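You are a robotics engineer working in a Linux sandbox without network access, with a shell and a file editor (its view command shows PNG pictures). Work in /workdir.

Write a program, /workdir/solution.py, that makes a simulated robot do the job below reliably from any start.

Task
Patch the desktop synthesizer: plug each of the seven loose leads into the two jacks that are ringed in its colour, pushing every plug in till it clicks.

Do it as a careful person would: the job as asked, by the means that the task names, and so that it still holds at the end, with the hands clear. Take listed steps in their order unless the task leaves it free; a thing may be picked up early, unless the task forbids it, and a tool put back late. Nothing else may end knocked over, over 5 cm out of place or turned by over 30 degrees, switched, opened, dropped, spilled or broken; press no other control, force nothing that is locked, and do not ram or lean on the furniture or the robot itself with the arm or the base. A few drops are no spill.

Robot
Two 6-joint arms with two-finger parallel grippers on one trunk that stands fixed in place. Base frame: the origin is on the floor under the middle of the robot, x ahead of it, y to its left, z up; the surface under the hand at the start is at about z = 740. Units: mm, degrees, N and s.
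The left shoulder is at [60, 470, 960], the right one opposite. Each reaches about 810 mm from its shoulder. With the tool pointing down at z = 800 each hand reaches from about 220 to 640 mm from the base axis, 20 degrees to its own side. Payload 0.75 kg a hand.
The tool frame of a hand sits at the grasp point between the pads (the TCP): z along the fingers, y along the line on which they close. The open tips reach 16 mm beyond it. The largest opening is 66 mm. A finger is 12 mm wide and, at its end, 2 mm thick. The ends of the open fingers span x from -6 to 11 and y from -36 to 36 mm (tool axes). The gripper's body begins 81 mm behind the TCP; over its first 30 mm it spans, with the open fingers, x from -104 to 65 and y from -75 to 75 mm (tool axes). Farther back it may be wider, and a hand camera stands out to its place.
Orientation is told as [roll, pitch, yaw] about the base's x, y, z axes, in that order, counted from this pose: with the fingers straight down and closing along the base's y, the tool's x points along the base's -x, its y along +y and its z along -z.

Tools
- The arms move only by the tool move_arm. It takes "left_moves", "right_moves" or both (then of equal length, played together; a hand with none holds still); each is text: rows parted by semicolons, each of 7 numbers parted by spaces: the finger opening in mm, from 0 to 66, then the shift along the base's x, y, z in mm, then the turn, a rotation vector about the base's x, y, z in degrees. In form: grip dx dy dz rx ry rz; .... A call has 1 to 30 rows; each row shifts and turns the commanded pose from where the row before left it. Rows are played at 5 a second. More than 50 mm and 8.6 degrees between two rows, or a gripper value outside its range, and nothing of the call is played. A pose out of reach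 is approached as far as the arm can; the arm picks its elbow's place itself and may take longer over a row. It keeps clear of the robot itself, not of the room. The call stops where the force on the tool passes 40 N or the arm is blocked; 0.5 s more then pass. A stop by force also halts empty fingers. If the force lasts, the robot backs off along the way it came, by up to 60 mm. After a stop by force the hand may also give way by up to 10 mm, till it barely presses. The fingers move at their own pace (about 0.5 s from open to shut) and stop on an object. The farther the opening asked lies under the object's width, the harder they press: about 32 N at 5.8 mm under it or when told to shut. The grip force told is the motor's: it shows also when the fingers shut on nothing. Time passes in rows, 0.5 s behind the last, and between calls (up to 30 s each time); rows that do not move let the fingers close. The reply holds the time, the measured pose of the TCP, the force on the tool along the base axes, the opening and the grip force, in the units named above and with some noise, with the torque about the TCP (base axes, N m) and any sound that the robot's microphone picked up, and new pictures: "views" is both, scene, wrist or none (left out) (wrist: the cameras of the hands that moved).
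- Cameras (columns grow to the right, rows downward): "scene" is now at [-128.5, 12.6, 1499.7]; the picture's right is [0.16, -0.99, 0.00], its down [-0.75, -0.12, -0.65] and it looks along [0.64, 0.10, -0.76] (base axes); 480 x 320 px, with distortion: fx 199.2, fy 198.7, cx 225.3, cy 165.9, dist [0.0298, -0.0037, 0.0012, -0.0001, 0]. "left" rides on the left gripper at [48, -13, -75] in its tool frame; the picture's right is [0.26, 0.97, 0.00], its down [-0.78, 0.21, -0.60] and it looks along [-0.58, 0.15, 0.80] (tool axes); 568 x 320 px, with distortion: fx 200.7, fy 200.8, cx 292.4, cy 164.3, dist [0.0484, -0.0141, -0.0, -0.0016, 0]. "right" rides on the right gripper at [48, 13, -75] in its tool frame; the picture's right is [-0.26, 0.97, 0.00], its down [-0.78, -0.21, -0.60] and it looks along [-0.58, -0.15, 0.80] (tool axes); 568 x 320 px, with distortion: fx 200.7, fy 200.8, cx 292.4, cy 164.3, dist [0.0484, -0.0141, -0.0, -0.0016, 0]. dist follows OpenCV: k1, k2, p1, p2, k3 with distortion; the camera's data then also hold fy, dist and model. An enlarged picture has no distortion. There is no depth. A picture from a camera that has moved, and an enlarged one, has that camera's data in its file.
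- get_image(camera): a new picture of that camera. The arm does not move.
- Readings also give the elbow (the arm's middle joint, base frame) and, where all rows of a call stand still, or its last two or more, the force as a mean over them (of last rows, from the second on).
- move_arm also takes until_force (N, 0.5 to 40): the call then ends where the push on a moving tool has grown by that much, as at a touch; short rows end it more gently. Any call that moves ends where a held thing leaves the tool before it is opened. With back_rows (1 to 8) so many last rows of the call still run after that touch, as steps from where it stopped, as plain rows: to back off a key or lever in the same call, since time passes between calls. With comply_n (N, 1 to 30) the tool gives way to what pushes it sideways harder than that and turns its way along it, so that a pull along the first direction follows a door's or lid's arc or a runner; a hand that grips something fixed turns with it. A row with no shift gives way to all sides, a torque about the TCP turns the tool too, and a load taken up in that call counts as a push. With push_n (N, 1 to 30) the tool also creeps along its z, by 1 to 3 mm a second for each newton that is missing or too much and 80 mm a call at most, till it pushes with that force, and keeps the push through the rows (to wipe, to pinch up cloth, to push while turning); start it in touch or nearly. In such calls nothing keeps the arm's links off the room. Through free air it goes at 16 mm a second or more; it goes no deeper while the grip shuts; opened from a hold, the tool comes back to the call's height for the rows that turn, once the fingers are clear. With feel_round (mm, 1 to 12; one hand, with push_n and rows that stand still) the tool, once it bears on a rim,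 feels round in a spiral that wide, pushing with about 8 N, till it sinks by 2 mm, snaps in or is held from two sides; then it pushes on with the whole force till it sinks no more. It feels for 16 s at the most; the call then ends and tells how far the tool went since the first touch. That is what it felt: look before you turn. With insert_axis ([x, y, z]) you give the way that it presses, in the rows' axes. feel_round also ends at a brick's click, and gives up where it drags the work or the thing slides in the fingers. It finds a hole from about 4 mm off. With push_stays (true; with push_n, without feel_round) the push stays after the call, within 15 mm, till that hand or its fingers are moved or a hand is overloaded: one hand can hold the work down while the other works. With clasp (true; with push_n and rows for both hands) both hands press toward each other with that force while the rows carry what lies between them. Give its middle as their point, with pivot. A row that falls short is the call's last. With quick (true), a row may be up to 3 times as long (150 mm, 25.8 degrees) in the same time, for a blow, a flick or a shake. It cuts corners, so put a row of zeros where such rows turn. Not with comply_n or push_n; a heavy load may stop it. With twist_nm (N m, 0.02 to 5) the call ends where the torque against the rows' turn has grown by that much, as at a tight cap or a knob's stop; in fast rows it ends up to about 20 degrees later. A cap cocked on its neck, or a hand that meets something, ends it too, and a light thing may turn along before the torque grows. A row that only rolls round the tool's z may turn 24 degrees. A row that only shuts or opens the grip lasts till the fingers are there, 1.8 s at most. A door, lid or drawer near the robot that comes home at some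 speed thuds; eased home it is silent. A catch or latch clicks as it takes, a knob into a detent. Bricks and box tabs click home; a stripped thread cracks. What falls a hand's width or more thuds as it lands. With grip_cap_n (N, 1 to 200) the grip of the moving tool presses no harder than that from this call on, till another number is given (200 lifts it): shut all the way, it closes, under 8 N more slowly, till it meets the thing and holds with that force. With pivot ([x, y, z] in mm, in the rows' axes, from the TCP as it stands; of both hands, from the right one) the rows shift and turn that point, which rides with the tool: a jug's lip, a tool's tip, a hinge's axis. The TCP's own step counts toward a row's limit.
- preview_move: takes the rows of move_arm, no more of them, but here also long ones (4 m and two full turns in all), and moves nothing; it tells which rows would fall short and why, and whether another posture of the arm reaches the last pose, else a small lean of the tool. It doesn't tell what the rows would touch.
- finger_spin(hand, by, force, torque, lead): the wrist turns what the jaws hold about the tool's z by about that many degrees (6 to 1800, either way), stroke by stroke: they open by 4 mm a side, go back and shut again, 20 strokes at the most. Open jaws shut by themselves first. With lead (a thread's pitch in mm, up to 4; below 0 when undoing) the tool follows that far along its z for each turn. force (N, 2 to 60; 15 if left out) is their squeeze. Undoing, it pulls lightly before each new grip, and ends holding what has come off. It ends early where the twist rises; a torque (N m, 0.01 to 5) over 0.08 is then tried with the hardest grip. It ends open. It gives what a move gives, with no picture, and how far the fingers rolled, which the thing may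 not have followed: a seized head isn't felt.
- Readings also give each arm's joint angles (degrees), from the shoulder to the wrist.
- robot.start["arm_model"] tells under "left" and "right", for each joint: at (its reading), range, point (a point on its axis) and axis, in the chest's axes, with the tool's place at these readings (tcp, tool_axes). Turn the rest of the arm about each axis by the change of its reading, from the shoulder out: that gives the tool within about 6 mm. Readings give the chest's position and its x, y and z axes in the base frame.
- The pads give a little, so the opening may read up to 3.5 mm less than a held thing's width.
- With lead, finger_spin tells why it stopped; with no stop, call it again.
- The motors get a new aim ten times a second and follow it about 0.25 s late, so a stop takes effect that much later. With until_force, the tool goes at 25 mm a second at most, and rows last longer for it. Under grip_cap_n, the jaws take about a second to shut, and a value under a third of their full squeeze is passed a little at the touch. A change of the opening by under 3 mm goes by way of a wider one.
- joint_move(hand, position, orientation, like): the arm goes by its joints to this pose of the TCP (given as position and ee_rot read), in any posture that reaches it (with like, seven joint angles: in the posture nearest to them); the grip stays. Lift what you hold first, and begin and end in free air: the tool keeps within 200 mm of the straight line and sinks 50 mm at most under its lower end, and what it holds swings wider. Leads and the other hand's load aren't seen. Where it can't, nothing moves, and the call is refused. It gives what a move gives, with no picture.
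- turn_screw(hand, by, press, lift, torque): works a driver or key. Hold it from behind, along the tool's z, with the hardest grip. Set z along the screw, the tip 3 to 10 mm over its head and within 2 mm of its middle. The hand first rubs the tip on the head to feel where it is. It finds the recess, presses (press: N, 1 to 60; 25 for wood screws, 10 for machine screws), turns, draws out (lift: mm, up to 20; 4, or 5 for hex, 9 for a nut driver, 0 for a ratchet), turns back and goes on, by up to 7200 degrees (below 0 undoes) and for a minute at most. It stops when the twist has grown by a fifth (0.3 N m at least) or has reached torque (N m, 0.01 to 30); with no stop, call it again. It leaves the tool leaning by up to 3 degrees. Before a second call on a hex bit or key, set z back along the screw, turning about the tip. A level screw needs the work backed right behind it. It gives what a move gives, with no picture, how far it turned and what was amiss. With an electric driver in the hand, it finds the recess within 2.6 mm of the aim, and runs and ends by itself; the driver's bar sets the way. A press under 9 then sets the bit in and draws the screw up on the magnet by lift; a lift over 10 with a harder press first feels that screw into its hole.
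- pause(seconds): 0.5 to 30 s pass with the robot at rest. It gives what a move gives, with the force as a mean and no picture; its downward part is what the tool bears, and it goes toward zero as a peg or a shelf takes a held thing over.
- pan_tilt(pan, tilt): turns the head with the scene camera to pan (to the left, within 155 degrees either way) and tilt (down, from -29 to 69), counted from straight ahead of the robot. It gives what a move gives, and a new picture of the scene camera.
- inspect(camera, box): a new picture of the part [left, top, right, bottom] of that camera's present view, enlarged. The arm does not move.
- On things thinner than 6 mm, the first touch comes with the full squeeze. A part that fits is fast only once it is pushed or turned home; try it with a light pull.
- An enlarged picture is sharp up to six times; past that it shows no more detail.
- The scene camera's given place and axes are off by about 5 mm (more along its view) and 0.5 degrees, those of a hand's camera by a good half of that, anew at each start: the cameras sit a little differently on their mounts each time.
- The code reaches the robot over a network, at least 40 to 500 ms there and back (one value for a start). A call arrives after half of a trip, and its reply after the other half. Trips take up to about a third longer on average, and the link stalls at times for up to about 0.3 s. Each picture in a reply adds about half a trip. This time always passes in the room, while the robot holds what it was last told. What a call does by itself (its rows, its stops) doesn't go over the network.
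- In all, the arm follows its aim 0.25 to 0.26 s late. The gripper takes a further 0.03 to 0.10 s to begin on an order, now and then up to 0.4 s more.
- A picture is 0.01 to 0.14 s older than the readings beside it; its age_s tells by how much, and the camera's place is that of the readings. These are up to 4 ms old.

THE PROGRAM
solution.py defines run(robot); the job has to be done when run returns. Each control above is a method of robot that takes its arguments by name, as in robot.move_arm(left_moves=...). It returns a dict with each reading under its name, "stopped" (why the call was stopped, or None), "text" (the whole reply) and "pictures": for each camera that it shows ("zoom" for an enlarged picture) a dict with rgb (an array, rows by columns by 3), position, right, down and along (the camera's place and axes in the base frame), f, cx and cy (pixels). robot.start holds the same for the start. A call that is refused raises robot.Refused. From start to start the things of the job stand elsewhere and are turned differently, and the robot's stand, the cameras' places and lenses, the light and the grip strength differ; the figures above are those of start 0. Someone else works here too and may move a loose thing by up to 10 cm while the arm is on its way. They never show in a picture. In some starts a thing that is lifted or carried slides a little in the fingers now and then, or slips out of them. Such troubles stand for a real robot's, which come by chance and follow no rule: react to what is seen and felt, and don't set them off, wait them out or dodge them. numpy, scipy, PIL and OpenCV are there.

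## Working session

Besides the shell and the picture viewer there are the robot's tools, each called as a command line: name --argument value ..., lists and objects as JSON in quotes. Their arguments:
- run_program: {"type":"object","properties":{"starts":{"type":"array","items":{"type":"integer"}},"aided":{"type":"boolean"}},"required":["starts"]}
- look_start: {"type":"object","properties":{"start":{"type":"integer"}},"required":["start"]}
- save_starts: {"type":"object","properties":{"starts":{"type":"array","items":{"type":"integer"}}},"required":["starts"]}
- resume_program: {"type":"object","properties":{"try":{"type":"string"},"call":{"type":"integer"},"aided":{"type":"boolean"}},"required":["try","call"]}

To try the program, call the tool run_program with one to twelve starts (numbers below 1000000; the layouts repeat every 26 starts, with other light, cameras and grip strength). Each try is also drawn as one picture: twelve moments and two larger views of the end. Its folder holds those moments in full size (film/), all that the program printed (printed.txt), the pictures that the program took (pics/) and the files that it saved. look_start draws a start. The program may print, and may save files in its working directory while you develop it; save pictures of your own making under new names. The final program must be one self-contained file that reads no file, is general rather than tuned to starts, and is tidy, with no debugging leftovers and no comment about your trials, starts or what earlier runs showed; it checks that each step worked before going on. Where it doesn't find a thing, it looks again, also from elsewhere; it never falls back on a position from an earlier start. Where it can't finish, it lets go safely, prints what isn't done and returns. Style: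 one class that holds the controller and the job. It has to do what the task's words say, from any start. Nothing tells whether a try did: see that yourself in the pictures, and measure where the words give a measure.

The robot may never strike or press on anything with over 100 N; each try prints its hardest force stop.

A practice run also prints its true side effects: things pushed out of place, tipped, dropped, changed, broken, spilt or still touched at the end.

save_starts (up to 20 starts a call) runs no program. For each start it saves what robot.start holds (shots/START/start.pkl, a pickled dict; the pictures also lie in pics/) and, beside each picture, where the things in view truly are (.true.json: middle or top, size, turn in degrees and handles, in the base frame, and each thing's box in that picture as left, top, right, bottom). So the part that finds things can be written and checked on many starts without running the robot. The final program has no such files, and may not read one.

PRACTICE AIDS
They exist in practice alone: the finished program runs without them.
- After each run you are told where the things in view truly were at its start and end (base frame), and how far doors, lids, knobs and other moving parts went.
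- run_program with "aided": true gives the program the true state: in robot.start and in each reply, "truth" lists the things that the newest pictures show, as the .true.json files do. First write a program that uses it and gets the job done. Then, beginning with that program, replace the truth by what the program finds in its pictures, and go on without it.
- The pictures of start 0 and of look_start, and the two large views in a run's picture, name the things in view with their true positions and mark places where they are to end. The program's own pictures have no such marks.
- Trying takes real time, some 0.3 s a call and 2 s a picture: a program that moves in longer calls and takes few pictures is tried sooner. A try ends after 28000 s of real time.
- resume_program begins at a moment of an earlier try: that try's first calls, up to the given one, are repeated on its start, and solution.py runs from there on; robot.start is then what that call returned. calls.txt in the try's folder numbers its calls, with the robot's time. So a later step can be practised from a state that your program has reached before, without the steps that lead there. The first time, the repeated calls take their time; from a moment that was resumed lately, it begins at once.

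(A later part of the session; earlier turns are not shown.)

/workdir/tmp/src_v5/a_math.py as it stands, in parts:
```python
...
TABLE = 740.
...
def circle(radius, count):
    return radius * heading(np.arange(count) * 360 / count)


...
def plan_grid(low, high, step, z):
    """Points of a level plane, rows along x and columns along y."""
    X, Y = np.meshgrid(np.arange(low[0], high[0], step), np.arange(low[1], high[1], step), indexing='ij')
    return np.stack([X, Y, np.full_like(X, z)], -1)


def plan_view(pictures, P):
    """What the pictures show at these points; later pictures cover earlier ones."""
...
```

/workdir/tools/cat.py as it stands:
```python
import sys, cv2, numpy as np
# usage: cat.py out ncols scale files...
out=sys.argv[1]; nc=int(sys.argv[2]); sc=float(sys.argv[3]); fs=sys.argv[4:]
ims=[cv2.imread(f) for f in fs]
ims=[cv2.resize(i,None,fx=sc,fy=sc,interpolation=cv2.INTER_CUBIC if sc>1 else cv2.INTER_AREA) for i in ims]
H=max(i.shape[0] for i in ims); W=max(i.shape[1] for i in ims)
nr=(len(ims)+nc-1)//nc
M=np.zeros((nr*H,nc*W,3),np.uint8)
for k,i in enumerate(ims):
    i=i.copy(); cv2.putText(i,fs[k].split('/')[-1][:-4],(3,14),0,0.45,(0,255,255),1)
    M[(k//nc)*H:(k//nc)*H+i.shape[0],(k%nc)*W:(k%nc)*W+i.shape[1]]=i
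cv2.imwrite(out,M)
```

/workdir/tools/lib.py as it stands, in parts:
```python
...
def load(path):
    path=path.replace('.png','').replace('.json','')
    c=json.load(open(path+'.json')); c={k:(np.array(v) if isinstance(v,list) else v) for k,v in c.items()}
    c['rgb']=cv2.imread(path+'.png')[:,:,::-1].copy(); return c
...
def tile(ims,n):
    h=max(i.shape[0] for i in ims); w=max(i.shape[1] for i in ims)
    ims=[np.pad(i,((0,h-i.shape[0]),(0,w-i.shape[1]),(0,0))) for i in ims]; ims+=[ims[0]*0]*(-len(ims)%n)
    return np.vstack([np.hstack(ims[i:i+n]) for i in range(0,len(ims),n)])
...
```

View /workdir/tmp/a.png

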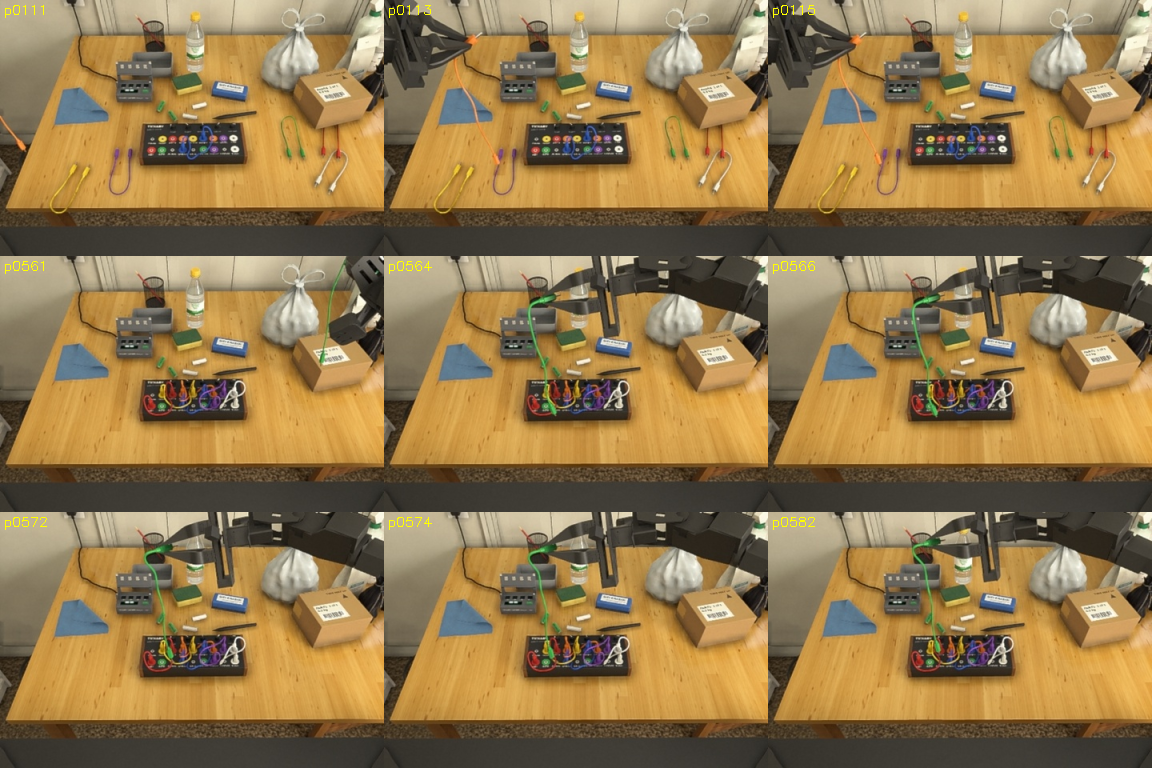

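```bash
cd /workdir/runs/028_start37; grep -n "seen\|PLAN" out.txt | cut -c1-200 | head -70; ls s*.jpg | tr '\n' ' '
```

```text
4:  22   seen red [(0.83, array([ 361., -414.,  745.]), -160), (0.82, array([ 370., -453.,  745.]), -166)]
5:  22   seen orange [(0.96, array([473., 401., 745.]), 30), (0.8, array([450., 433., 745.]), 34), (0.3, array([ 563., -726.,  745.]), 0)]
6:  22   seen yellow [(1.0, array([460., 354., 745.]), 0), (0.98, array([459., 314., 745.]), 0)]
7:  22   seen green [(0.98, array([ 436., -239.,  745.]), -170), (0.97, array([ 429., -200.,  745.]), -170), (0.52, array([681.,  38., 745.]), 101), (0.33, array([585., 107., 745.]), 169), (0.32, arra
8:  22   seen blue [(0.99, array([254.,   6., 745.]), 70), (0.95, array([292.,  -6., 745.]), 70), (0.37, array([ 433., -699.,  745.]), -150), (0.37, array([ 668., -186.,  745.]), -8)]
9:  22   seen purple [(1.0, array([259., 230., 745.]), -10), (0.99, array([254., 190., 745.]), -10)]
10:  22   seen white [(0.94, array([ 313., -302.,  745.]), 168), (0.56, array([ 303., -340.,  745.]), 168), (0.4, array([ 428., -702.,  745.]), -160), (0.32, array([ 537., -678.,  745.]), -70), (0.31,
14:  29   seen blue [(1.0, array([255.,   7., 745.]), 70), (1.0, array([292.,  -6., 745.]), 70)]
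15:  29  PLAN 1.65 right (292,-6)@70 [ 25. 180.  12.   0.] jack 14 via (293,123)@94 [ 25. 180.   0.   0.] HANG | pick 0.3 reach 0.0 travel 0.0 lay 0.0 turn 0.0 bare 0.0 move 0.5 pass 1.8 seat 0.3
31:  46   seen blue [(1.0, array([ 260., -133.,  745.]), -120)]
62:  75   seen blue [(0.85, array([ 283., -140.,  745.]), -148)]
63:  75  PLAN 3.03 right (283,-140)@-148 [ 15. 180.   0.   0.] jack 3 via (327,-150)@-71 [ 15. 180.   0.   0.]  | pick 0.0 reach 0.0 travel 0.1 lay 0.0 turn 0.1 bare 0.2 move 1.0 pass 2.6 seat 1.1
104: 117   seen orange [(0.94, array([473., 401., 745.]), 30), (0.87, array([449., 432., 745.]), 34)]
105: 117  PLAN 2.07 left (473,401)@30 [ 35. 180.   0.   0.] jack 12 via (328,276)@79 [ 35. 180.   0.   0.] HANG | pick 0.0 reach 0.0 travel 0.1 lay 0.0 turn 0.1 bare 0.0 move 1.2 pass 1.8 seat 0.2
121: 134   seen orange []
129: 142   seen orange []
137: 150   seen orange []
169: 181   seen orange [(1.0, array([294., 138., 745.]), -130), (0.31, array([363., 183., 745.]), -154)]
170: 181  PLAN 3.89 left (294,138)@-130 [  0. 180.  12.   0.] jack 15 via (298,49)@-86 [  0. 180.   0.   0.]  | pick 0.3 reach 0.0 travel 0.1 lay 0.1 turn 0.3 bare 0.0 move 1.5 pass 2.8 seat 1.1
209: 221   seen yellow [(1.0, array([461., 352., 745.]), 0), (0.9, array([460., 314., 745.]), 0)]
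210: 221  PLAN 0.55 left (461,352)@0 [ 40. 180.   0.   0.] jack 10 | pick 0.1 trail 0.3 seat [0.1 0.3]
241: 252   seen yellow [(1.0, array([453., 282., 745.]), 50)]
242: 252  PLAN 2.41 left (453,282)@50 [ 40. 180.   0. -24.] jack 13 | pick 0.8 trail 0.0 seat [1.6 2. ]
274: 285   seen purple [(1.0, array([259., 230., 745.]), -10), (0.89, array([254., 190., 745.]), -10)]
275: 285  PLAN 3.66 left (254,190)@-10 [  0. 180.   0.   0.] jack 6 via (329,276)@79 [  0. 180.   0.   0.] HANG | pick 0.4 reach 0.0 travel 0.1 lay 0.1 turn 0.2 bare 0.0 move 1.4 pass 2.8 seat 1.1
291: 302   seen purple []
299: 310   seen purple []
307: 318   seen purple []
337: 347   seen purple [(0.83, array([310., 107., 745.]), 79)]
338: 347  PLAN 1.31 right (310,107)@79 [ 35. 180.   0.   0.] jack 16 | pick 1.0 trail 0.0 seat [0.2 0.3]
369: 379   seen white [(0.98, array([ 301., -341.,  745.]), 160), (0.9, array([ 312., -303.,  745.]), 165)]
370: 386   seen white [(0.4, array([477., 517., 745.]), -146), (0.37, array([389., 580., 745.]), 20), (0.31, array([634., 274., 745.]), 100), (0.3, array([653., 530., 745.]), -170)]
371: 393   seen white [(0.49, array([524., 106., 745.]), -80), (0.32, array([519., 131., 745.]), 100)]
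372: 400   seen white [(0.87, array([ 342., -321.,  745.]), 160), (0.62, array([ 334., -360.,  745.]), -20)]
373: 400  PLAN 5.13 right (331,-364)@-20 [  0. 180.   0.   0.] jack 17 via (304,-252)@-86 [  0. 180.   0.   0.] HANG | pick 3.2 reach 0.0 travel 0.2 lay 0.0 turn 0.0 bare 0.0 move 1.2 pass 1.7 seat 0.
375:white lead: the plug is not where it was seen
380: 412   seen white [(0.95, array([ 313., -303.,  745.]), 163), (0.77, array([ 301., -341.,  745.]), 160)]
381: 412  PLAN 2.69 right (301,-341)@160 [  0. 180.   0. -24.] jack 17 via (304,-252)@-86 [  0. 180.   0.   0.] HANG | pick 0.7 reach 0.0 travel 0.5 lay 0.0 turn 0.0 bare 0.0 move 1.1 pass 1.7 seat 0.
398: 430   seen white []
406: 438   seen white []
414: 446   seen white []
446: 477   seen white [(0.93, array([ 320., -137.,  745.]), 170)]
447: 477  PLAN 3.15 right (320,-137)@170 [  0. 180.   0.  24.] jack 8 via (279,-103)@124 [  0. 180.   0.   0.]  | pick 0.7 reach 0.0 travel 0.2 lay 0.0 turn 0.0 bare 0.1 move 0.8 pass 2.4 seat 0.9
471: 505   seen white [(1.0, array([ 280., -101.,  745.]), 140)]
472: 512   seen white []
473: 519   seen white [(0.38, array([518., 133., 745.]), 100), (0.35, array([523., 107., 745.]), -78)]
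474: 526   seen white [(0.98, array([ 306., -115.,  745.]), 141)]
475: 526  PLAN 2.27 right (295,-116)@141 [ 40. 180.   0. -24.] jack 8 | pick 1.3 trail 0.0 seat [0.9 1.1]
506: 558   seen red [(0.85, array([ 369., -454.,  745.]), -170), (0.79, array([ 361., -415.,  745.]), -165)]
507: 558  PLAN 5.74 right (369,-454)@-170 [-35.   0.   0.  12.] jack None via (305,-277)@-86 [-35.   0.   0.   0.] HANG | pick 0.5 reach 0.0 travel 0.1 lay 0.0 turn 0.2 bare 0.0 move 2.2 pass 2.6 seat
524: 576   seen red []
532: 584   seen red []
540: 592   seen red []
548: 604   seen red [(0.99, array([ 318., -134.,  745.]), 90), (0.66, array([ 316., -270.,  745.]), -90)]
549: 604  PLAN 4.01 right (318,-134)@90 [ 35. 180.   0.   0.] jack 0 via (290,-278)@-86 [ 35. 180. -12.   0.] HANG | pick 0.0 reach 0.0 travel 0.3 lay 0.2 turn 0.2 bare 0.4 move 1.7 pass 2.8 seat 1.1
565: 621   seen red []
573: 629   seen red []
581: 637   seen red []
681: 716   seen red [(0.96, array([284.,  42., 745.]), -150)]
682: 716  PLAN 3.8 left (284,42)@-150 [  0. 180.   0.   0.] jack None via (265,96)@-116 [  0. 180. -12.   0.]  | pick 0.0 reach 0.0 travel 0.0 lay 0.2 turn 15.0 bare 0.1 move 0.4 pass 2.5 seat 0.9
698: 737   seen red [(0.81, array([257.,  92., 745.]), -150)]
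699: 737  PLAN 2.56 left (257,92)@-150 [ 35. 180.  12.  24.] jack 11 | pick 1.3 trail 0.0 seat [0.9 1.3]
731: 770   seen green [(0.98, array([ 430., -200.,  745.]), -170), (0.98, array([ 435., -240.,  745.]), -170)]
732: 770  PLAN 4.41 right (430,-200)@-170 [  0. 180.  12.  12.] jack 5 via (303,-252)@-86 [  0. 180.   0.   0.] HANG | pick 1.0 reach 0.0 travel 0.2 lay 0.0 turn 0.0 bare 0.0 move 1.2 pass 3.2 seat 1.
748: 787   seen green []
756: 795   seen green []
764: 803   seen green []
795: 833   seen green [(0.95, array([ 308., -134.,  745.]), -90)]
796: 833  PLAN 1.48 right (308,-134)@-90 [ 35. 180.  12.   0.] jack 1 | pick 0.2 trail 0.0 seat [1.1 1.3]
s0028.jpg s0046.jpg s0075.jpg s0116.jpg s0134.jpg s0142.jpg s0150.jpg s0181.jpg s0220.jpg s0252.jpg s0284.jpg s0302.jpg s0310.jpg s0318.jpg s0347.jpg s0378.jpg s0385.jpg s0392.jpg s0399.jpg s0412.jpg s0430.jpg s0438.jpg s0446.jpg s0477.jpg s0505.jpg s0511.jpg s0518.jpg s0525.jpg s0557.jpg s0576.jpg s0584.jpg s0592.jpg s0604.jpg s0621.jpg s0629.jpg s0637.jpg s0716.jpg s0737.jpg s0769.jpg s0787.jpg s0795.jpg s0803.jpg s0833.jpg s0864.jpg 
```

```bash
cd /workdir/runs/028_start37; python3 ../../tools/cat.py /workdir/tmp/a.png 4 1.0 s0134.jpg s0142.jpg s0150.jpg s0302.jpg s0430.jpg s0438.jpg s0446.jpg s0576.jpg s0584.jpg s0592.jpg s0621.jpg s0787.jpg; python3 ../../tools/cat.py /workdir/tmp/b.png 2 0.8 s0116.jpg s0181.jpg s0347.jpg s0477.jpg s0604.jpg s0716.jpg
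```

```text
(no output)
```

View /workdir/tmp/a.png

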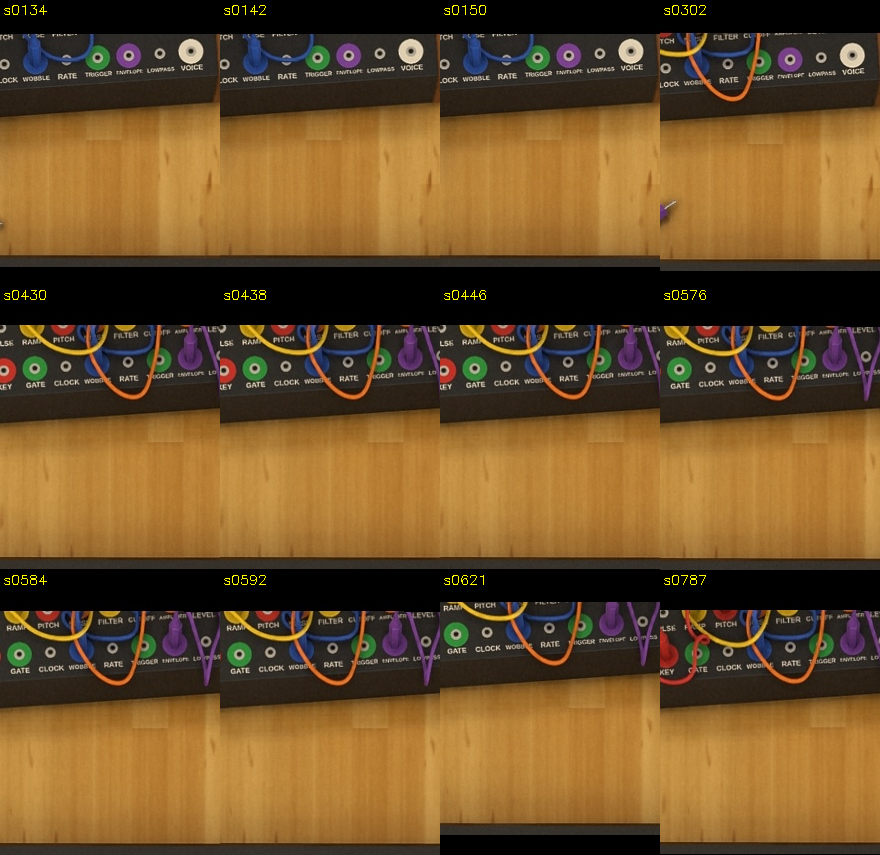

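View /workdir/tmp/b.png

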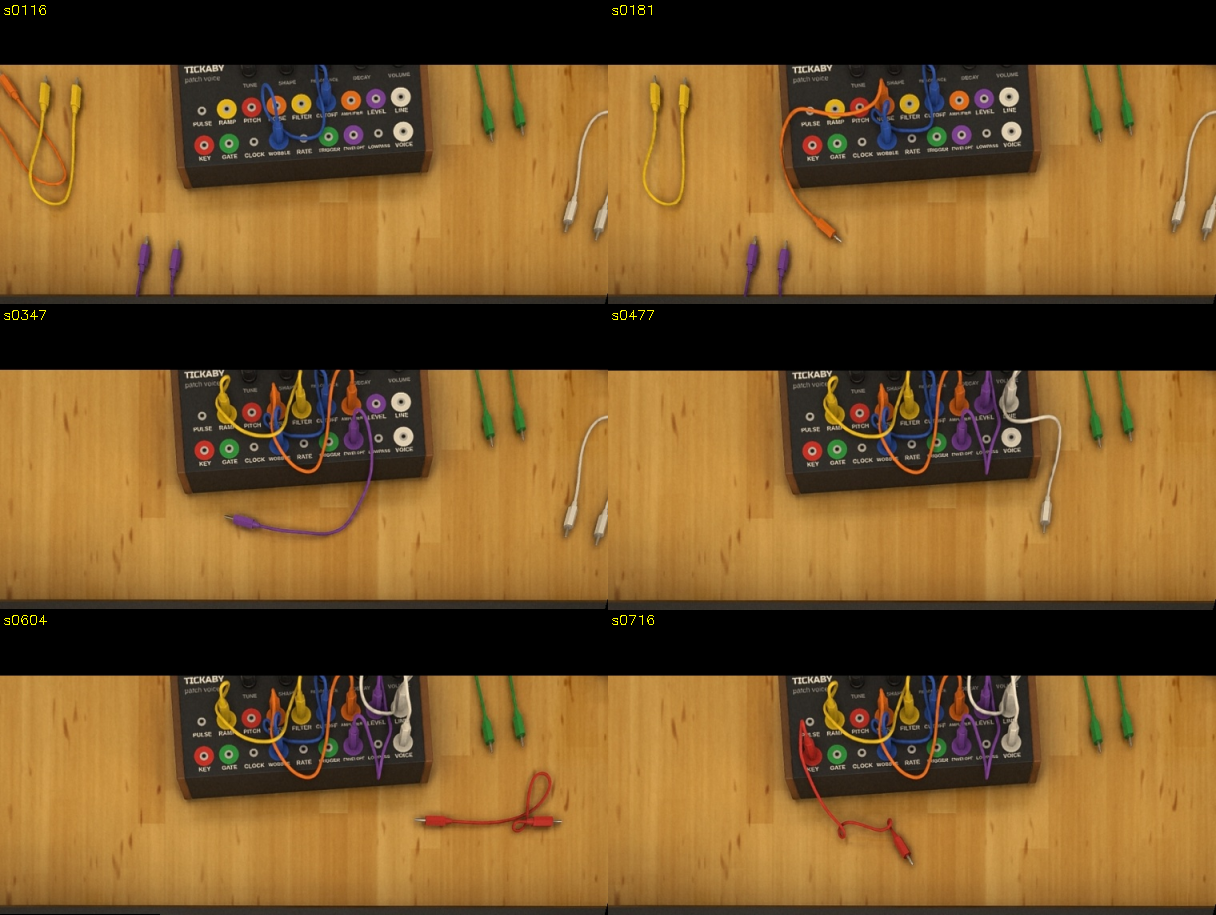

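```bash
cd /workdir/runs/028_start37; ls p*.jpg | tr '\n' ' '; python3 ../../tools/cat.py /workdir/tmp/a.png 3 0.85 p0132.jpg p0140.jpg p0300.jpg p0428.jpg p0436.jpg p0574.jpg p0582.jpg p0619.jpg p0785.jpg; sed -n 108,138p out.txt | cut -c1-200
```

```text
p0040.jpg p0042.jpg p0043.jpg p0044.jpg p0128.jpg p0130.jpg p0131.jpg p0132.jpg p0136.jpg p0138.jpg p0139.jpg p0140.jpg p0144.jpg p0146.jpg p0147.jpg p0148.jpg p0296.jpg p0298.jpg p0299.jpg p0300.jpg p0304.jpg p0306.jpg p0307.jpg p0308.jpg p0312.jpg p0314.jpg p0315.jpg p0316.jpg p0424.jpg p0426.jpg p0427.jpg p0428.jpg p0432.jpg p0434.jpg p0435.jpg p0436.jpg p0440.jpg p0442.jpg p0443.jpg p0444.jpg p0570.jpg p0572.jpg p0573.jpg p0574.jpg p0578.jpg p0580.jpg p0581.jpg p0582.jpg p0586.jpg p0588.jpg p0589.jpg p0590.jpg p0615.jpg p0617.jpg p0618.jpg p0619.jpg p0623.jpg p0625.jpg p0626.jpg p0627.jpg p0631.jpg p0633.jpg p0634.jpg p0635.jpg p0781.jpg p0783.jpg p0784.jpg p0785.jpg p0789.jpg p0791.jpg p0792.jpg p0793.jpg p0797.jpg p0799.jpg p0800.jpg p0801.jpg  122     miss [-0.8  0.7 -1.8] [-21.9  25.1 124.8  76.   28.   59.4] [-6.2, 2.1, 4.6]
 124    spot [484.1 412.6 747.3] 40.25 pitch 11.92 agree 0.91 mount [-1.  -1.9  0.3]
 124    exact [ 0.7 -0.4 -2.2] pitch 4.04 count 83
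 124    offset [12.  11.7 -0.2]
 125     miss [-1.7 -0.4  1.5] [-22.5  31.5 121.7  80.2  29.4  50.9] [-14.5, 3.6, 13.9]
 126    gap 10.3
 127     miss [-3.6  0.5  3.7] [-23.  -24.4 120.   81.3  29.8  49.9] [1.0, 1.9, -3.6]
 128   peek lifted
 129     miss [-1.4  0.3 -0.3] [-77.9  12.6  59.2  28.9  66.4  31.3] [-1.7, 11.6, -8.1]
 130   peek over
 131   peek over
 132   peek over
 133     miss [-0.2  1.6 -1.4] [-51.8  33.2 108.4  29.   66.3  31. ] [-5.0, 4.7, 3.2]
 134   seen orange []
 135     miss [0.  5.  2.8] [-51.4 -30.8 103.4  29.3  66.4  30.6] [-0.3, -0.4, -3.9]
 136   peek lifted
 137     miss [-1.1  0.1  0.4] [-75.8  14.3  56.9  29.   66.4  31.2] [-2.8, 12.1, -8.2]
 138   peek over
 139   peek over
 140   peek over
 141     miss [-0.1  1.7 -2.2] [-51.9  33.2 108.6  29.3  66.   31.1] [-4.3, 5.2, 3.2]
 142   seen orange []
 143     miss [-0.5  3.7  4.8] [-51.7 -30.9 103.4  29.7  66.   31.1] [-1.5, 1.2, -5.6]
 144   peek lifted
 145     miss [-0.7 -0.1 -0.3] [-73.8  16.1  54.7  29.   66.3  31.3] [-3.2, 12.4, -8.5]
 146   peek over
 147   peek over
 148   peek over
 149     miss [-0.   3.2 -2.8] [-51.7  33.2 108.7  29.3  65.9  31.3] [-4.8, 5.5, 3.2]
 150   seen orange []
 151     miss [-0.1  1.7 -1.9] [-51.6  37.2 107.8  29.6  63.4  29.3] [-3.6, 5.2, 4.3]
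```

View /workdir/tmp/a.png

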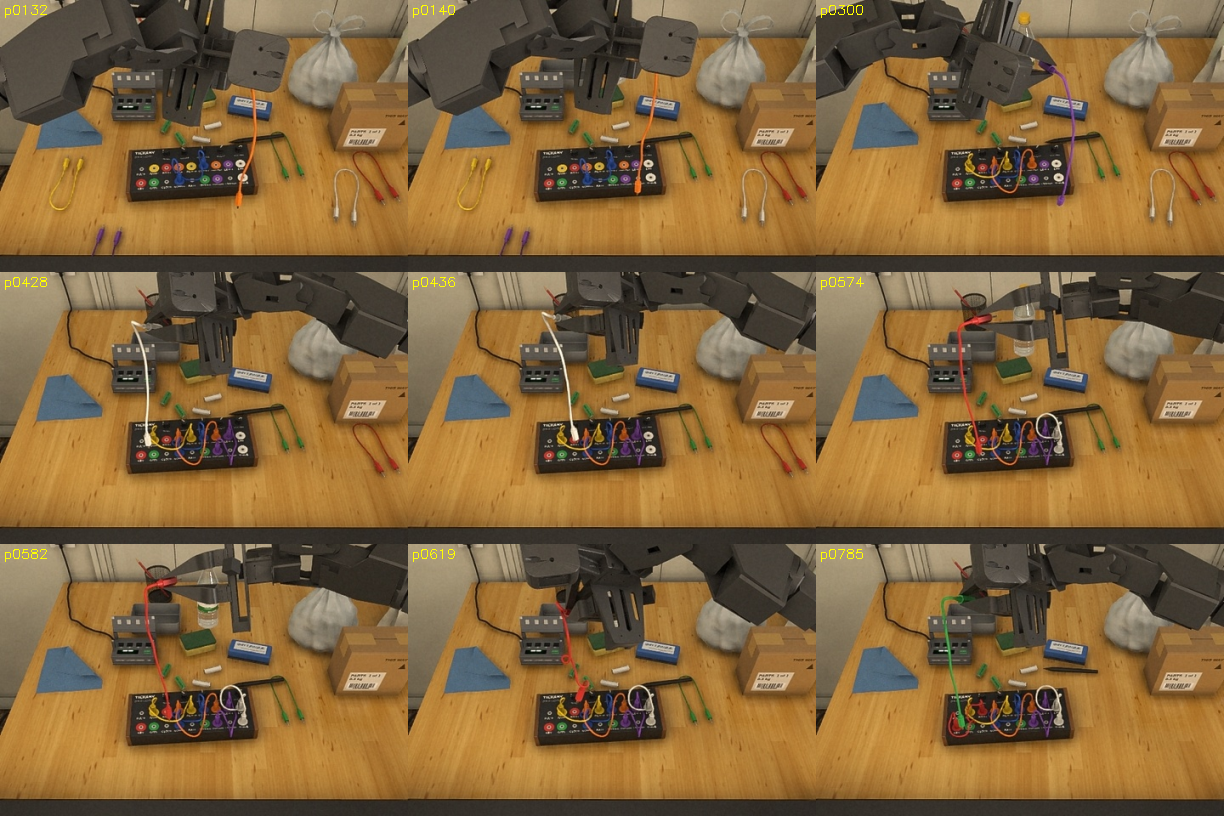

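```bash
cd /workdir; cat tools/t_land.py; cat tools/lib.py; cat mk.py; cat tools/t_plan.py; ls shots; ls runs | tr '\n' ' '; grep -n "def set_down" -A28 tmp/src_v4/d_job.py; grep -n "HANG_SPAN\b.*=" tmp/src_v4/*.py
```

```text
import re,sys,numpy as np
np.set_printoptions(precision=1,suppress=True,linewidth=200)
def vec(s): return np.array([float(x) for x in s.replace(',',' ').split()])
for run in sys.argv[1:]:
    L=open(run+'/out.txt').read().split('\n'); print('##',run)
    for i,l in enumerate(L):
        if 'PLAN' in l: hand=l.split()[3]; jack=re.search(r'jack (\w+)',l)[1]; via='via' in l; n=0
        if 'azimuth' in l: g=vec(re.search(r'glide \[(.*?)\]',l)[1])
        if ' held ' in l and 'gap' in L[i-1]: held=re.search(r'held (\[.*?\]) pitch (\S+) count (\d+)',l)
        if 'push 7.0' in l:
            m=[vec(re.search(r'miss \[(.*?)\]',L[k])[1]) for k in range(i-4,i) if ' miss [' in L[k]][-3:]
            P=[];k=i; ok=False
            while 'push' in L[k] or 'heard' in L[k]:
                if 'push' in L[k]: P.append(vec(re.search(r'\[(.*?)\]',L[k])[1]))
                else: ok='snap' in L[k]
                k+=1
            ok=ok or 'snap' in L[i-1]
            n+=1
            if n<=2: print(l[:4],hand[0],f'{jack:>2}','V' if via else ' ',n,'g',g[:2],'m',*m,'| p7',P[0],'last',P[-1],len(P),'OK' if ok else '--', held[1],held[2],held[3])
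import sys,pickle,glob,time,json
for f in ('a_math','b_kin','c_see'): exec(open(f'/workdir/src/{f}.py').read())
np.set_printoptions(precision=2,suppress=True,linewidth=200)
def load(path):
    path=path.replace('.png','').replace('.json','')
    c=json.load(open(path+'.json')); c={k:(np.array(v) if isinstance(v,list) else v) for k,v in c.items()}
    c['rgb']=cv2.imread(path+'.png')[:,:,::-1].copy(); return c
def pose_of(r,h): return np.array(r[h+'_position'],float), Rotation.from_euler('xyz',r[h+'_ee_rot'],degrees=True).as_matrix()@TOOL_DOWN
def tile(ims,n):
    h=max(i.shape[0] for i in ims); w=max(i.shape[1] for i in ims)
    ims=[np.pad(i,((0,h-i.shape[0]),(0,w-i.shape[1]),(0,0))) for i in ims]; ims+=[ims[0]*0]*(-len(ims)%n)
    return np.vstack([np.hstack(ims[i:i+n]) for i in range(0,len(ims),n)])
def notes(run):
    out=[]; f=open(f'/workdir/runs/{run}/notes.pkl','rb')
    while True:
        try: kind,call,k=pickle.load(f)
        except EOFError: return out
        for key in ('picture','side'):
            if key in k: k[key]['rgb']=cv2.imdecode(k[key]['rgb'],1)
        out.append((kind,call,k))
def zooms(run):
    calls=[int(l.split()[0]) for l in open(f'/workdir/runs/{run}/calls.txt') if l.strip().endswith('inspect')]
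    return dict(zip(calls,sorted(glob.glob(f'/workdir/runs/{run}/pics/*_zoom.png'),key=lambda f:int(f.split('/')[-1].split('_')[0]))))
#!/usr/bin/env python3
"""mk.py [final] [limit=N] [peek=1] [resume=runs/xxx:call]"""
import sys,base64,re
a=dict(x.split('=') if '=' in x else (x,1) for x in sys.argv[1:])
src=''.join(open(f'/workdir/src/{f}.py').read() for f in ('a_math','b_kin','c_see','d_job'))
if 'final' in a:
    src=''.join(l for l in src.splitlines(True) if not l.rstrip().endswith('#D'))
else:
    res,base='',0
    if 'resume' in a:
        d,c=a['resume'].split(':'); base=int(c); res=base64.b64encode(open(f'{d}/state{base:04d}.pkl','rb').read()).decode()
    src+=open('/workdir/src/z_dev.py').read()+f"LIMIT={a.get('limit',7)}\nPEEK={a.get('peek',0)}\nBASE={base}\nRESUME={res!r}\n"
open('/workdir/solution.py','w').write(src); compile(src,'solution.py','exec')
import sys,pickle,time
exec(open('/workdir/solution.py').read())
def say(*a):
    if 'seen' not in a[0]: print(*[round(float(x), 2) if isinstance(x, (float, np.floating)) else x for x in a])
def draw_plan(*a): pass
for s in map(int,sys.argv[1:]):
    S=pickle.load(open(f'runs/015_start{s}/survey.pkl','rb'))
    class Rb: start=pickle.load(open(f'shots/{s}/start.pkl','rb'))
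    J=Patcher(Rb); J.scene=S['scene']; J.survey=lambda *a:S['tiles']
    print('=====',s); J.read_panel()
    names=J.order(); print(names)
    J.track_panel(); J.read_ground(S["tiles"])
    cv2.imwrite(f'tmp/g{s}.png',(J.ground[1][::-1,::-1]*255).astype(np.uint8))
    found={n:J.loose_plugs(S["tiles"],WORKSPACE,n) for n in names}
    P,bare=J.ground; view=plan_view(S['tiles'],P)
    for n in names:
        plugs=found[n]; print(n,len(plugs))
        for step in range(5):
            if not J.open_jacks(n) or not plugs: break
            t=time.time(); p=min(J.plans(n,plugs),key=lambda p:p.cost); show(p)
            if not np.isfinite(p.cost): break
            rest=[q for q in plugs if q is not p.plug]
            if p.hang: rest=[Plug(p.place.middle-LAID_SPAN*heading(p.place.yaw),wrap(p.place.yaw+180))]
            if p.jack is None: plugs=rest+[p.place]
            else: J.seated.add(p.jack); plugs=rest
        m=cv2.dilate((lead_map(view,J.palette,n)[...,0]>0.2).astype(np.uint8),np.ones((7,7)))
        m[:8]=0
        if n!='white': bare[m>0]=1
    print('t',time.time()-t)
0
1
10
11
12
13
14
15
16
17
18
19
2
20
21
22
23
24
25
3
4
5
6
7
8
9
002_start1 004_start0 005_start0 006_start0 007_start0 008_start0 009_start0 010_start0 011_start0 012_start0 013_start0 013_start1 013_start2 014_start0 015_start0 015_start11 015_start14 015_start18 015_start22 015_start3 015_start4 015_start5 015_start7 015_start9 016_start19 017_start2 017_start6 018_start0 019_start0 020_start0 021_start0 021_start3 021_start5 021_start7 022_start0 023_start0 024_start0 024_start3 024_start5 024_start7 025_start0 025_start3 025_start5 025_start7 026_start0 026_start14 026_start5 026_start9 027_start5 028_start29 028_start31 028_start37 028_start45 511:    def set_down(self, hand, place, grasp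, hang=False):
512-        """Sets the held plug on the table; with hang, its mate is first lifted clear and let down behind the place."""
513-        p, R = self.poses[hand]
514-        start = p + R @ self.held[1]
515-        p, R = grasp_pose(place, grasp)
516-        wrist = inverse(hand, p + UP * 30, R)[3:]
517-        if hang:
518-            over = np.r_[(place.middle - HANG_SPAN * heading(place.yaw))[:2], HANG_HEIGHT]
519-            self.carry(hand, [(np.r_[start[:2], HANG_HEIGHT], 0)], wrist)
520-            self.carry(hand, [(over, 1)], wrist, speed=30., still=3, tolerance=35.)
521-            self.check_hold(hand)
522-            peek('over')  #D
523-            self.carry(hand, [(over - UP * 105, 0), (place.middle + UP * 30, 0)], wrist, speed=25.)
524-        else:
525-            level = min(start[2] + 60, HANG_HEIGHT)
526-            self.carry(hand, [(np.r_[start[:2], level], 0), (np.r_[place.middle[:2], level], 1), (place.middle + UP * 30, 1)],
527-                       wrist, speed=30.)
528-        self.check_hold(hand)
529-        self.line(hand, p - 4 * UP, R, speed=12., touch=True, tolerance=18.)
530-
531-    def shift_grip(self, hand, name, place, grasp):
532-        """Tilts the fingers into the grasp for plugging in; the plug lies on the table and stays caged between them."""
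533-        p, R = self.poses[hand]
534-        plug = Plug(np.r_[(p + R @ self.held[1])[:2], (p + R @ grip_point(R))[2]], place.yaw)
535-        self.grip(hand, 16.)
536-        self.held, grasps = None, np.linspace(grasp, np.r_[GRASPS[0, 0, 0, 0, 0], grasp[1:]], 16)
537-        path = inverse(hand, *grasp_pose(Plug(plug.middle + 3 * UP, plug.yaw), grasps))
538-        self.follow(hand, np.vstack([self.joints(hand), path]), speed=15., tolerance=12.)
539-        self.seize(hand, name, *self.spot_plug(hand, name, plug, grasps[-1], 8.), 16.)
tmp/src_v4/a_math.py:42:HANG_SPAN, LAID_SPAN = 325., 255.  # how far from the first the other one is let down, and ends up
```

```bash
cd /workdir; python3 - <<'E'
import json,glob
f=sorted(glob.glob('shots/5/**/*scene*.true.json',recursive=True))
print(f)
d=json.load(open(f[0]))
print(json.dumps(d)[:5000])
E
```

```text
['shots/5/pics/000_scene.true.json']
{"time_s": 0.0, "things": [{"name": "red bay lead", "centre": [388.0, -447.0, 744.0], "corners": [[441.0, -445.0, 746.0], [431.0, -417.0, 742.0], [320.0, -450.0, 745.0], [333.0, -487.0, 745.0]], "top_z": 747.0, "box": [288, 123, 314, 146]}, {"name": "red jack plug", "centre": [312.0, -495.0, 745.0], "size": [10.0, 12.0, 47.0], "yaw": 162.0, "tilt": 90, "foot_top_z": [740.0, 750.0], "box": [313, 142, 323, 150]}, {"name": "red jack plug", "centre": [299.0, -457.0, 745.0], "size": [10.0, 12.0, 47.0], "yaw": 176.0, "tilt": 90, "foot_top_z": [740.0, 750.0], "box": [306, 146, 315, 154]}, {"name": "yellow bay lead", "centre": [404.0, 297.0, 751.0], "corners": [[470.0, 290.0, 745.0], [464.0, 328.0, 745.0], [352.0, 295.0, 766.0], [355.0, 276.0, 749.0]], "top_z": 770.0, "box": [103, 148, 119, 173]}, {"name": "yellow jack plug", "centre": [486.0, 332.0, 745.0], "size": [10.0, 12.0, 47.0], "yaw":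 -22.0, "tilt": 90, "foot_top_z": [740.0, 750.0], "box": [101, 142, 105, 151]}, {"name": "yellow jack plug", "centre": [492.0, 293.0, 745.0], "size": [10.0, 12.0, 47.0], "yaw": -41.0, "tilt": 90, "foot_top_z": [740.0, 750.0], "box": [111, 139, 115, 148]}, {"name": "green bay lead", "centre": [485.0, -210.0, 750.0], "corners": [[536.0, -195.0, 763.0], [527.0, -177.0, 746.0], [418.0, -221.0, 745.0], [435.0, -257.0, 745.0]], "top_z": 766.0, "box": [227, 113, 251, 136]}, {"name": "green jack plug", "centre": [415.0, -266.0, 745.0], "size": [10.0, 12.0, 47.0], "yaw": 173.0, "tilt": 90, "foot_top_z": [740.0, 750.0], "box": [251, 131, 259, 139]}, {"name": "green jack plug", "centre": [398.0, -230.0, 745.0], "size": [10.0, 12.0, 47.0], "yaw": 174.0, "tilt": 90, "foot_top_z": [740.0, 750.0], "box": [244, 136, 251, 143]}, {"name": "blue bay lead", "centre": [296.0, -73.0, 744.0], "corners": [[322.0, -119.0, 742.0], [300.0, -5.0, 745.0], [262.0, -15.0, 745.0], [290.0, -124.0, 746.0]], "top_z": 746.0, "box": [196, 160, 229, 179]}, {"name": "blue jack plug", "centre": [256.0, 7.0, 745.0], "size": [10.0, 12.0, 47.0], "yaw": 66.0, "tilt": 90, "foot_top_z": [740.0, 750.0], "box": [189, 178, 200, 184]}, {"name": "blue jack plug", "centre": [295.0, 17.0, 745.0], "size": [10.0, 12.0, 47.0], "yaw": 79.0, "tilt": 90, "foot_top_z": [740.0, 750.0], "box": [184, 170, 196, 176]}, {"name": "purple bay lead", "centre": [263.0, 182.0, 743.0], "corners": [[331.0, 170.0, 745.0], [325.0, 210.0, 745.0], [211.0, 191.0, 741.0], [219.0, 158.0, 741.0]], "top_z": 745.0, "box": [136, 173, 154, 202]}, {"name": "purple jack plug", "centre": [347.0, 213.0, 745.0], "size": [10.0, 12.0, 47.0], "yaw": -6.0, "tilt": 90, "foot_top_z": [740.0, 750.0], "box": [133, 166, 137, 177]}, {"name": "purple jack plug", "centre":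 [353.0, 174.0, 745.0], "size": [10.0, 12.0, 47.0], "yaw": 4.0, "tilt": 90, "foot_top_z": [740.0, 750.0], "box": [144, 163, 148, 173]}, {"name": "orange bay lead", "centre": [338.0, 253.0, 748.0], "corners": [[406.0, 243.0, 745.0], [400.0, 286.0, 745.0], [287.0, 258.0, 759.0], [289.0, 232.0, 745.0]], "top_z": 760.0, "box": [114, 159, 132, 188]}]}
```

```bash
cd /workdir; cat tools/t_edge.py; ls runs/028_start31/film; sed -n 1,60p runs/028_start31/printed.txt | cut -c1-200; head -20 runs/028_start31/calls.txt
```

```text
exec(open('/workdir/tools/lib.py').read())
ims=[]
for s in range(26):
    st=pickle.load(open(f'shots/{s}/start.pkl','rb')); pic=st['pictures']['scene']
    P=plan_grid((180,-720),(680,560),3.4,TABLE)
    v=plan_view([pic],P)[::-1,::-1,::-1].astype(np.uint8).copy()
    for x in (200,300,400,500): cv2.line(v,(0,int((680-x)/3.4)),(8,int((680-x)/3.4)),(255,255,255))
    cv2.putText(v,str(s),(10,14),0,0.5,(0,255,255)); ims.append(v)
cv2.imwrite('tmp/a.png',tile(ims,4))
00_0s.png
01_45s.png
02_82s.png
03_131s.png
04_210s.png
05_294s.png
06_456s.png
07_593s.png
08_736s.png
09_910s.png
10_1063s.png
11_1301s.png
blue lead: no loose plug is to be seen
blue lead: no loose plug is to be seen
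blue lead: no loose plug is to be seen
blue lead: no loose plug is to be seen
orange lead: the plug is not where it was seen
yellow lead: the plug does not show clearly
yellow lead: the plug does not show clearly
yellow lead: the plug does not show clearly
yellow lead: the plug does not show clearly
purple lead: stopped in row 3 (left hand): the force on the tool passed its limit at 41 N (the readings are fr
green lead: the plug is not where it was seen
green lead: the plug is not where it was seen
green lead: the plug is not where it was seen
green lead: the plug is not where it was seen
blue lead: no loose plug is to be seen
blue lead: no loose plug is to be seen
blue lead: no loose plug is to be seen
blue lead: no loose plug is to be seen
yellow lead: the plug is not where it was seen
yellow lead: the plug is not where it was seen
yellow lead: the plug is not where it was seen
yellow lead: the plug is not where it was seen
green lead: the plug is not where it was seen
green lead: the plug is not where it was seen
green lead: the plug is not where it was seen
green lead: the plug is not where it was seen
Not fully plugged in: blue, yellow, green
1479 == end t=1301.1 real=4944 seated=[0, 1, 6, 8, 11, 12, 14, 15, 16, 17]
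1 1.8 s joint_move
2 2.8 s move_arm
3 2.8 s inspect
4 3.8 s move_arm
5 3.9 s inspect
6 5.7 s joint_move
7 6.7 s move_arm
8 6.7 s inspect
9 7.8 s move_arm
10 7.8 s inspect
11 9.1 s pan_tilt
12 9.2 s inspect
13 9.3 s inspect
14 9.5 s inspect
15 9.6 s inspect
16 9.7 s inspect
17 9.8 s inspect
18 9.9 s inspect
19 10.0 s inspect
20 10.1 s inspect
```

```bash
cd /workdir; cat > tools/t_lay.py <<'E'
exec(open('/workdir/tools/lib.py').read())
COL=dict(red=(0,0,255),orange=(0,140,255),yellow=(0,220,220),green=(0,170,0),blue=(255,80,0),purple=(200,0,160),white=(255,255,255))
ims=[];S=3.0
for s in range(26):
    st=pickle.load(open(f'shots/{s}/start.pkl','rb')); pic=st['pictures']['scene']
    P=plan_grid((170,-640),(640,520),S,TABLE)
    v=(plan_view([pic],P)[::-1,::-1,::-1]*0.7).astype(np.uint8).copy()
    px=lambda p:(int((520-p[1])/S*16),int((640-p[0])/S*16))
    names=set()
    for f in glob.glob(f'shots/{s}/pics/*.true.json'):
        for t in json.load(open(f))['things']:
            c=COL.get(t['name'].split()[0])
            if c is None: names.add(t['name']); continue
            if 'corners' in t: cv2.polylines(v,[np.array([px(p) for p in t['corners']])],True,c,1,cv2.LINE_AA,4)
            else:
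                a=np.array(t['centre']); cv2.circle(v,px(a),40,c,-1,cv2.LINE_AA,4)
    cv2.putText(v,str(s),(10,14),0,0.5,(0,255,255)); ims.append(v)
print(names)
cv2.imwrite('tmp/a.png',tile(ims,4))
E
python3 tools/t_lay.py
```

```text
set()
```

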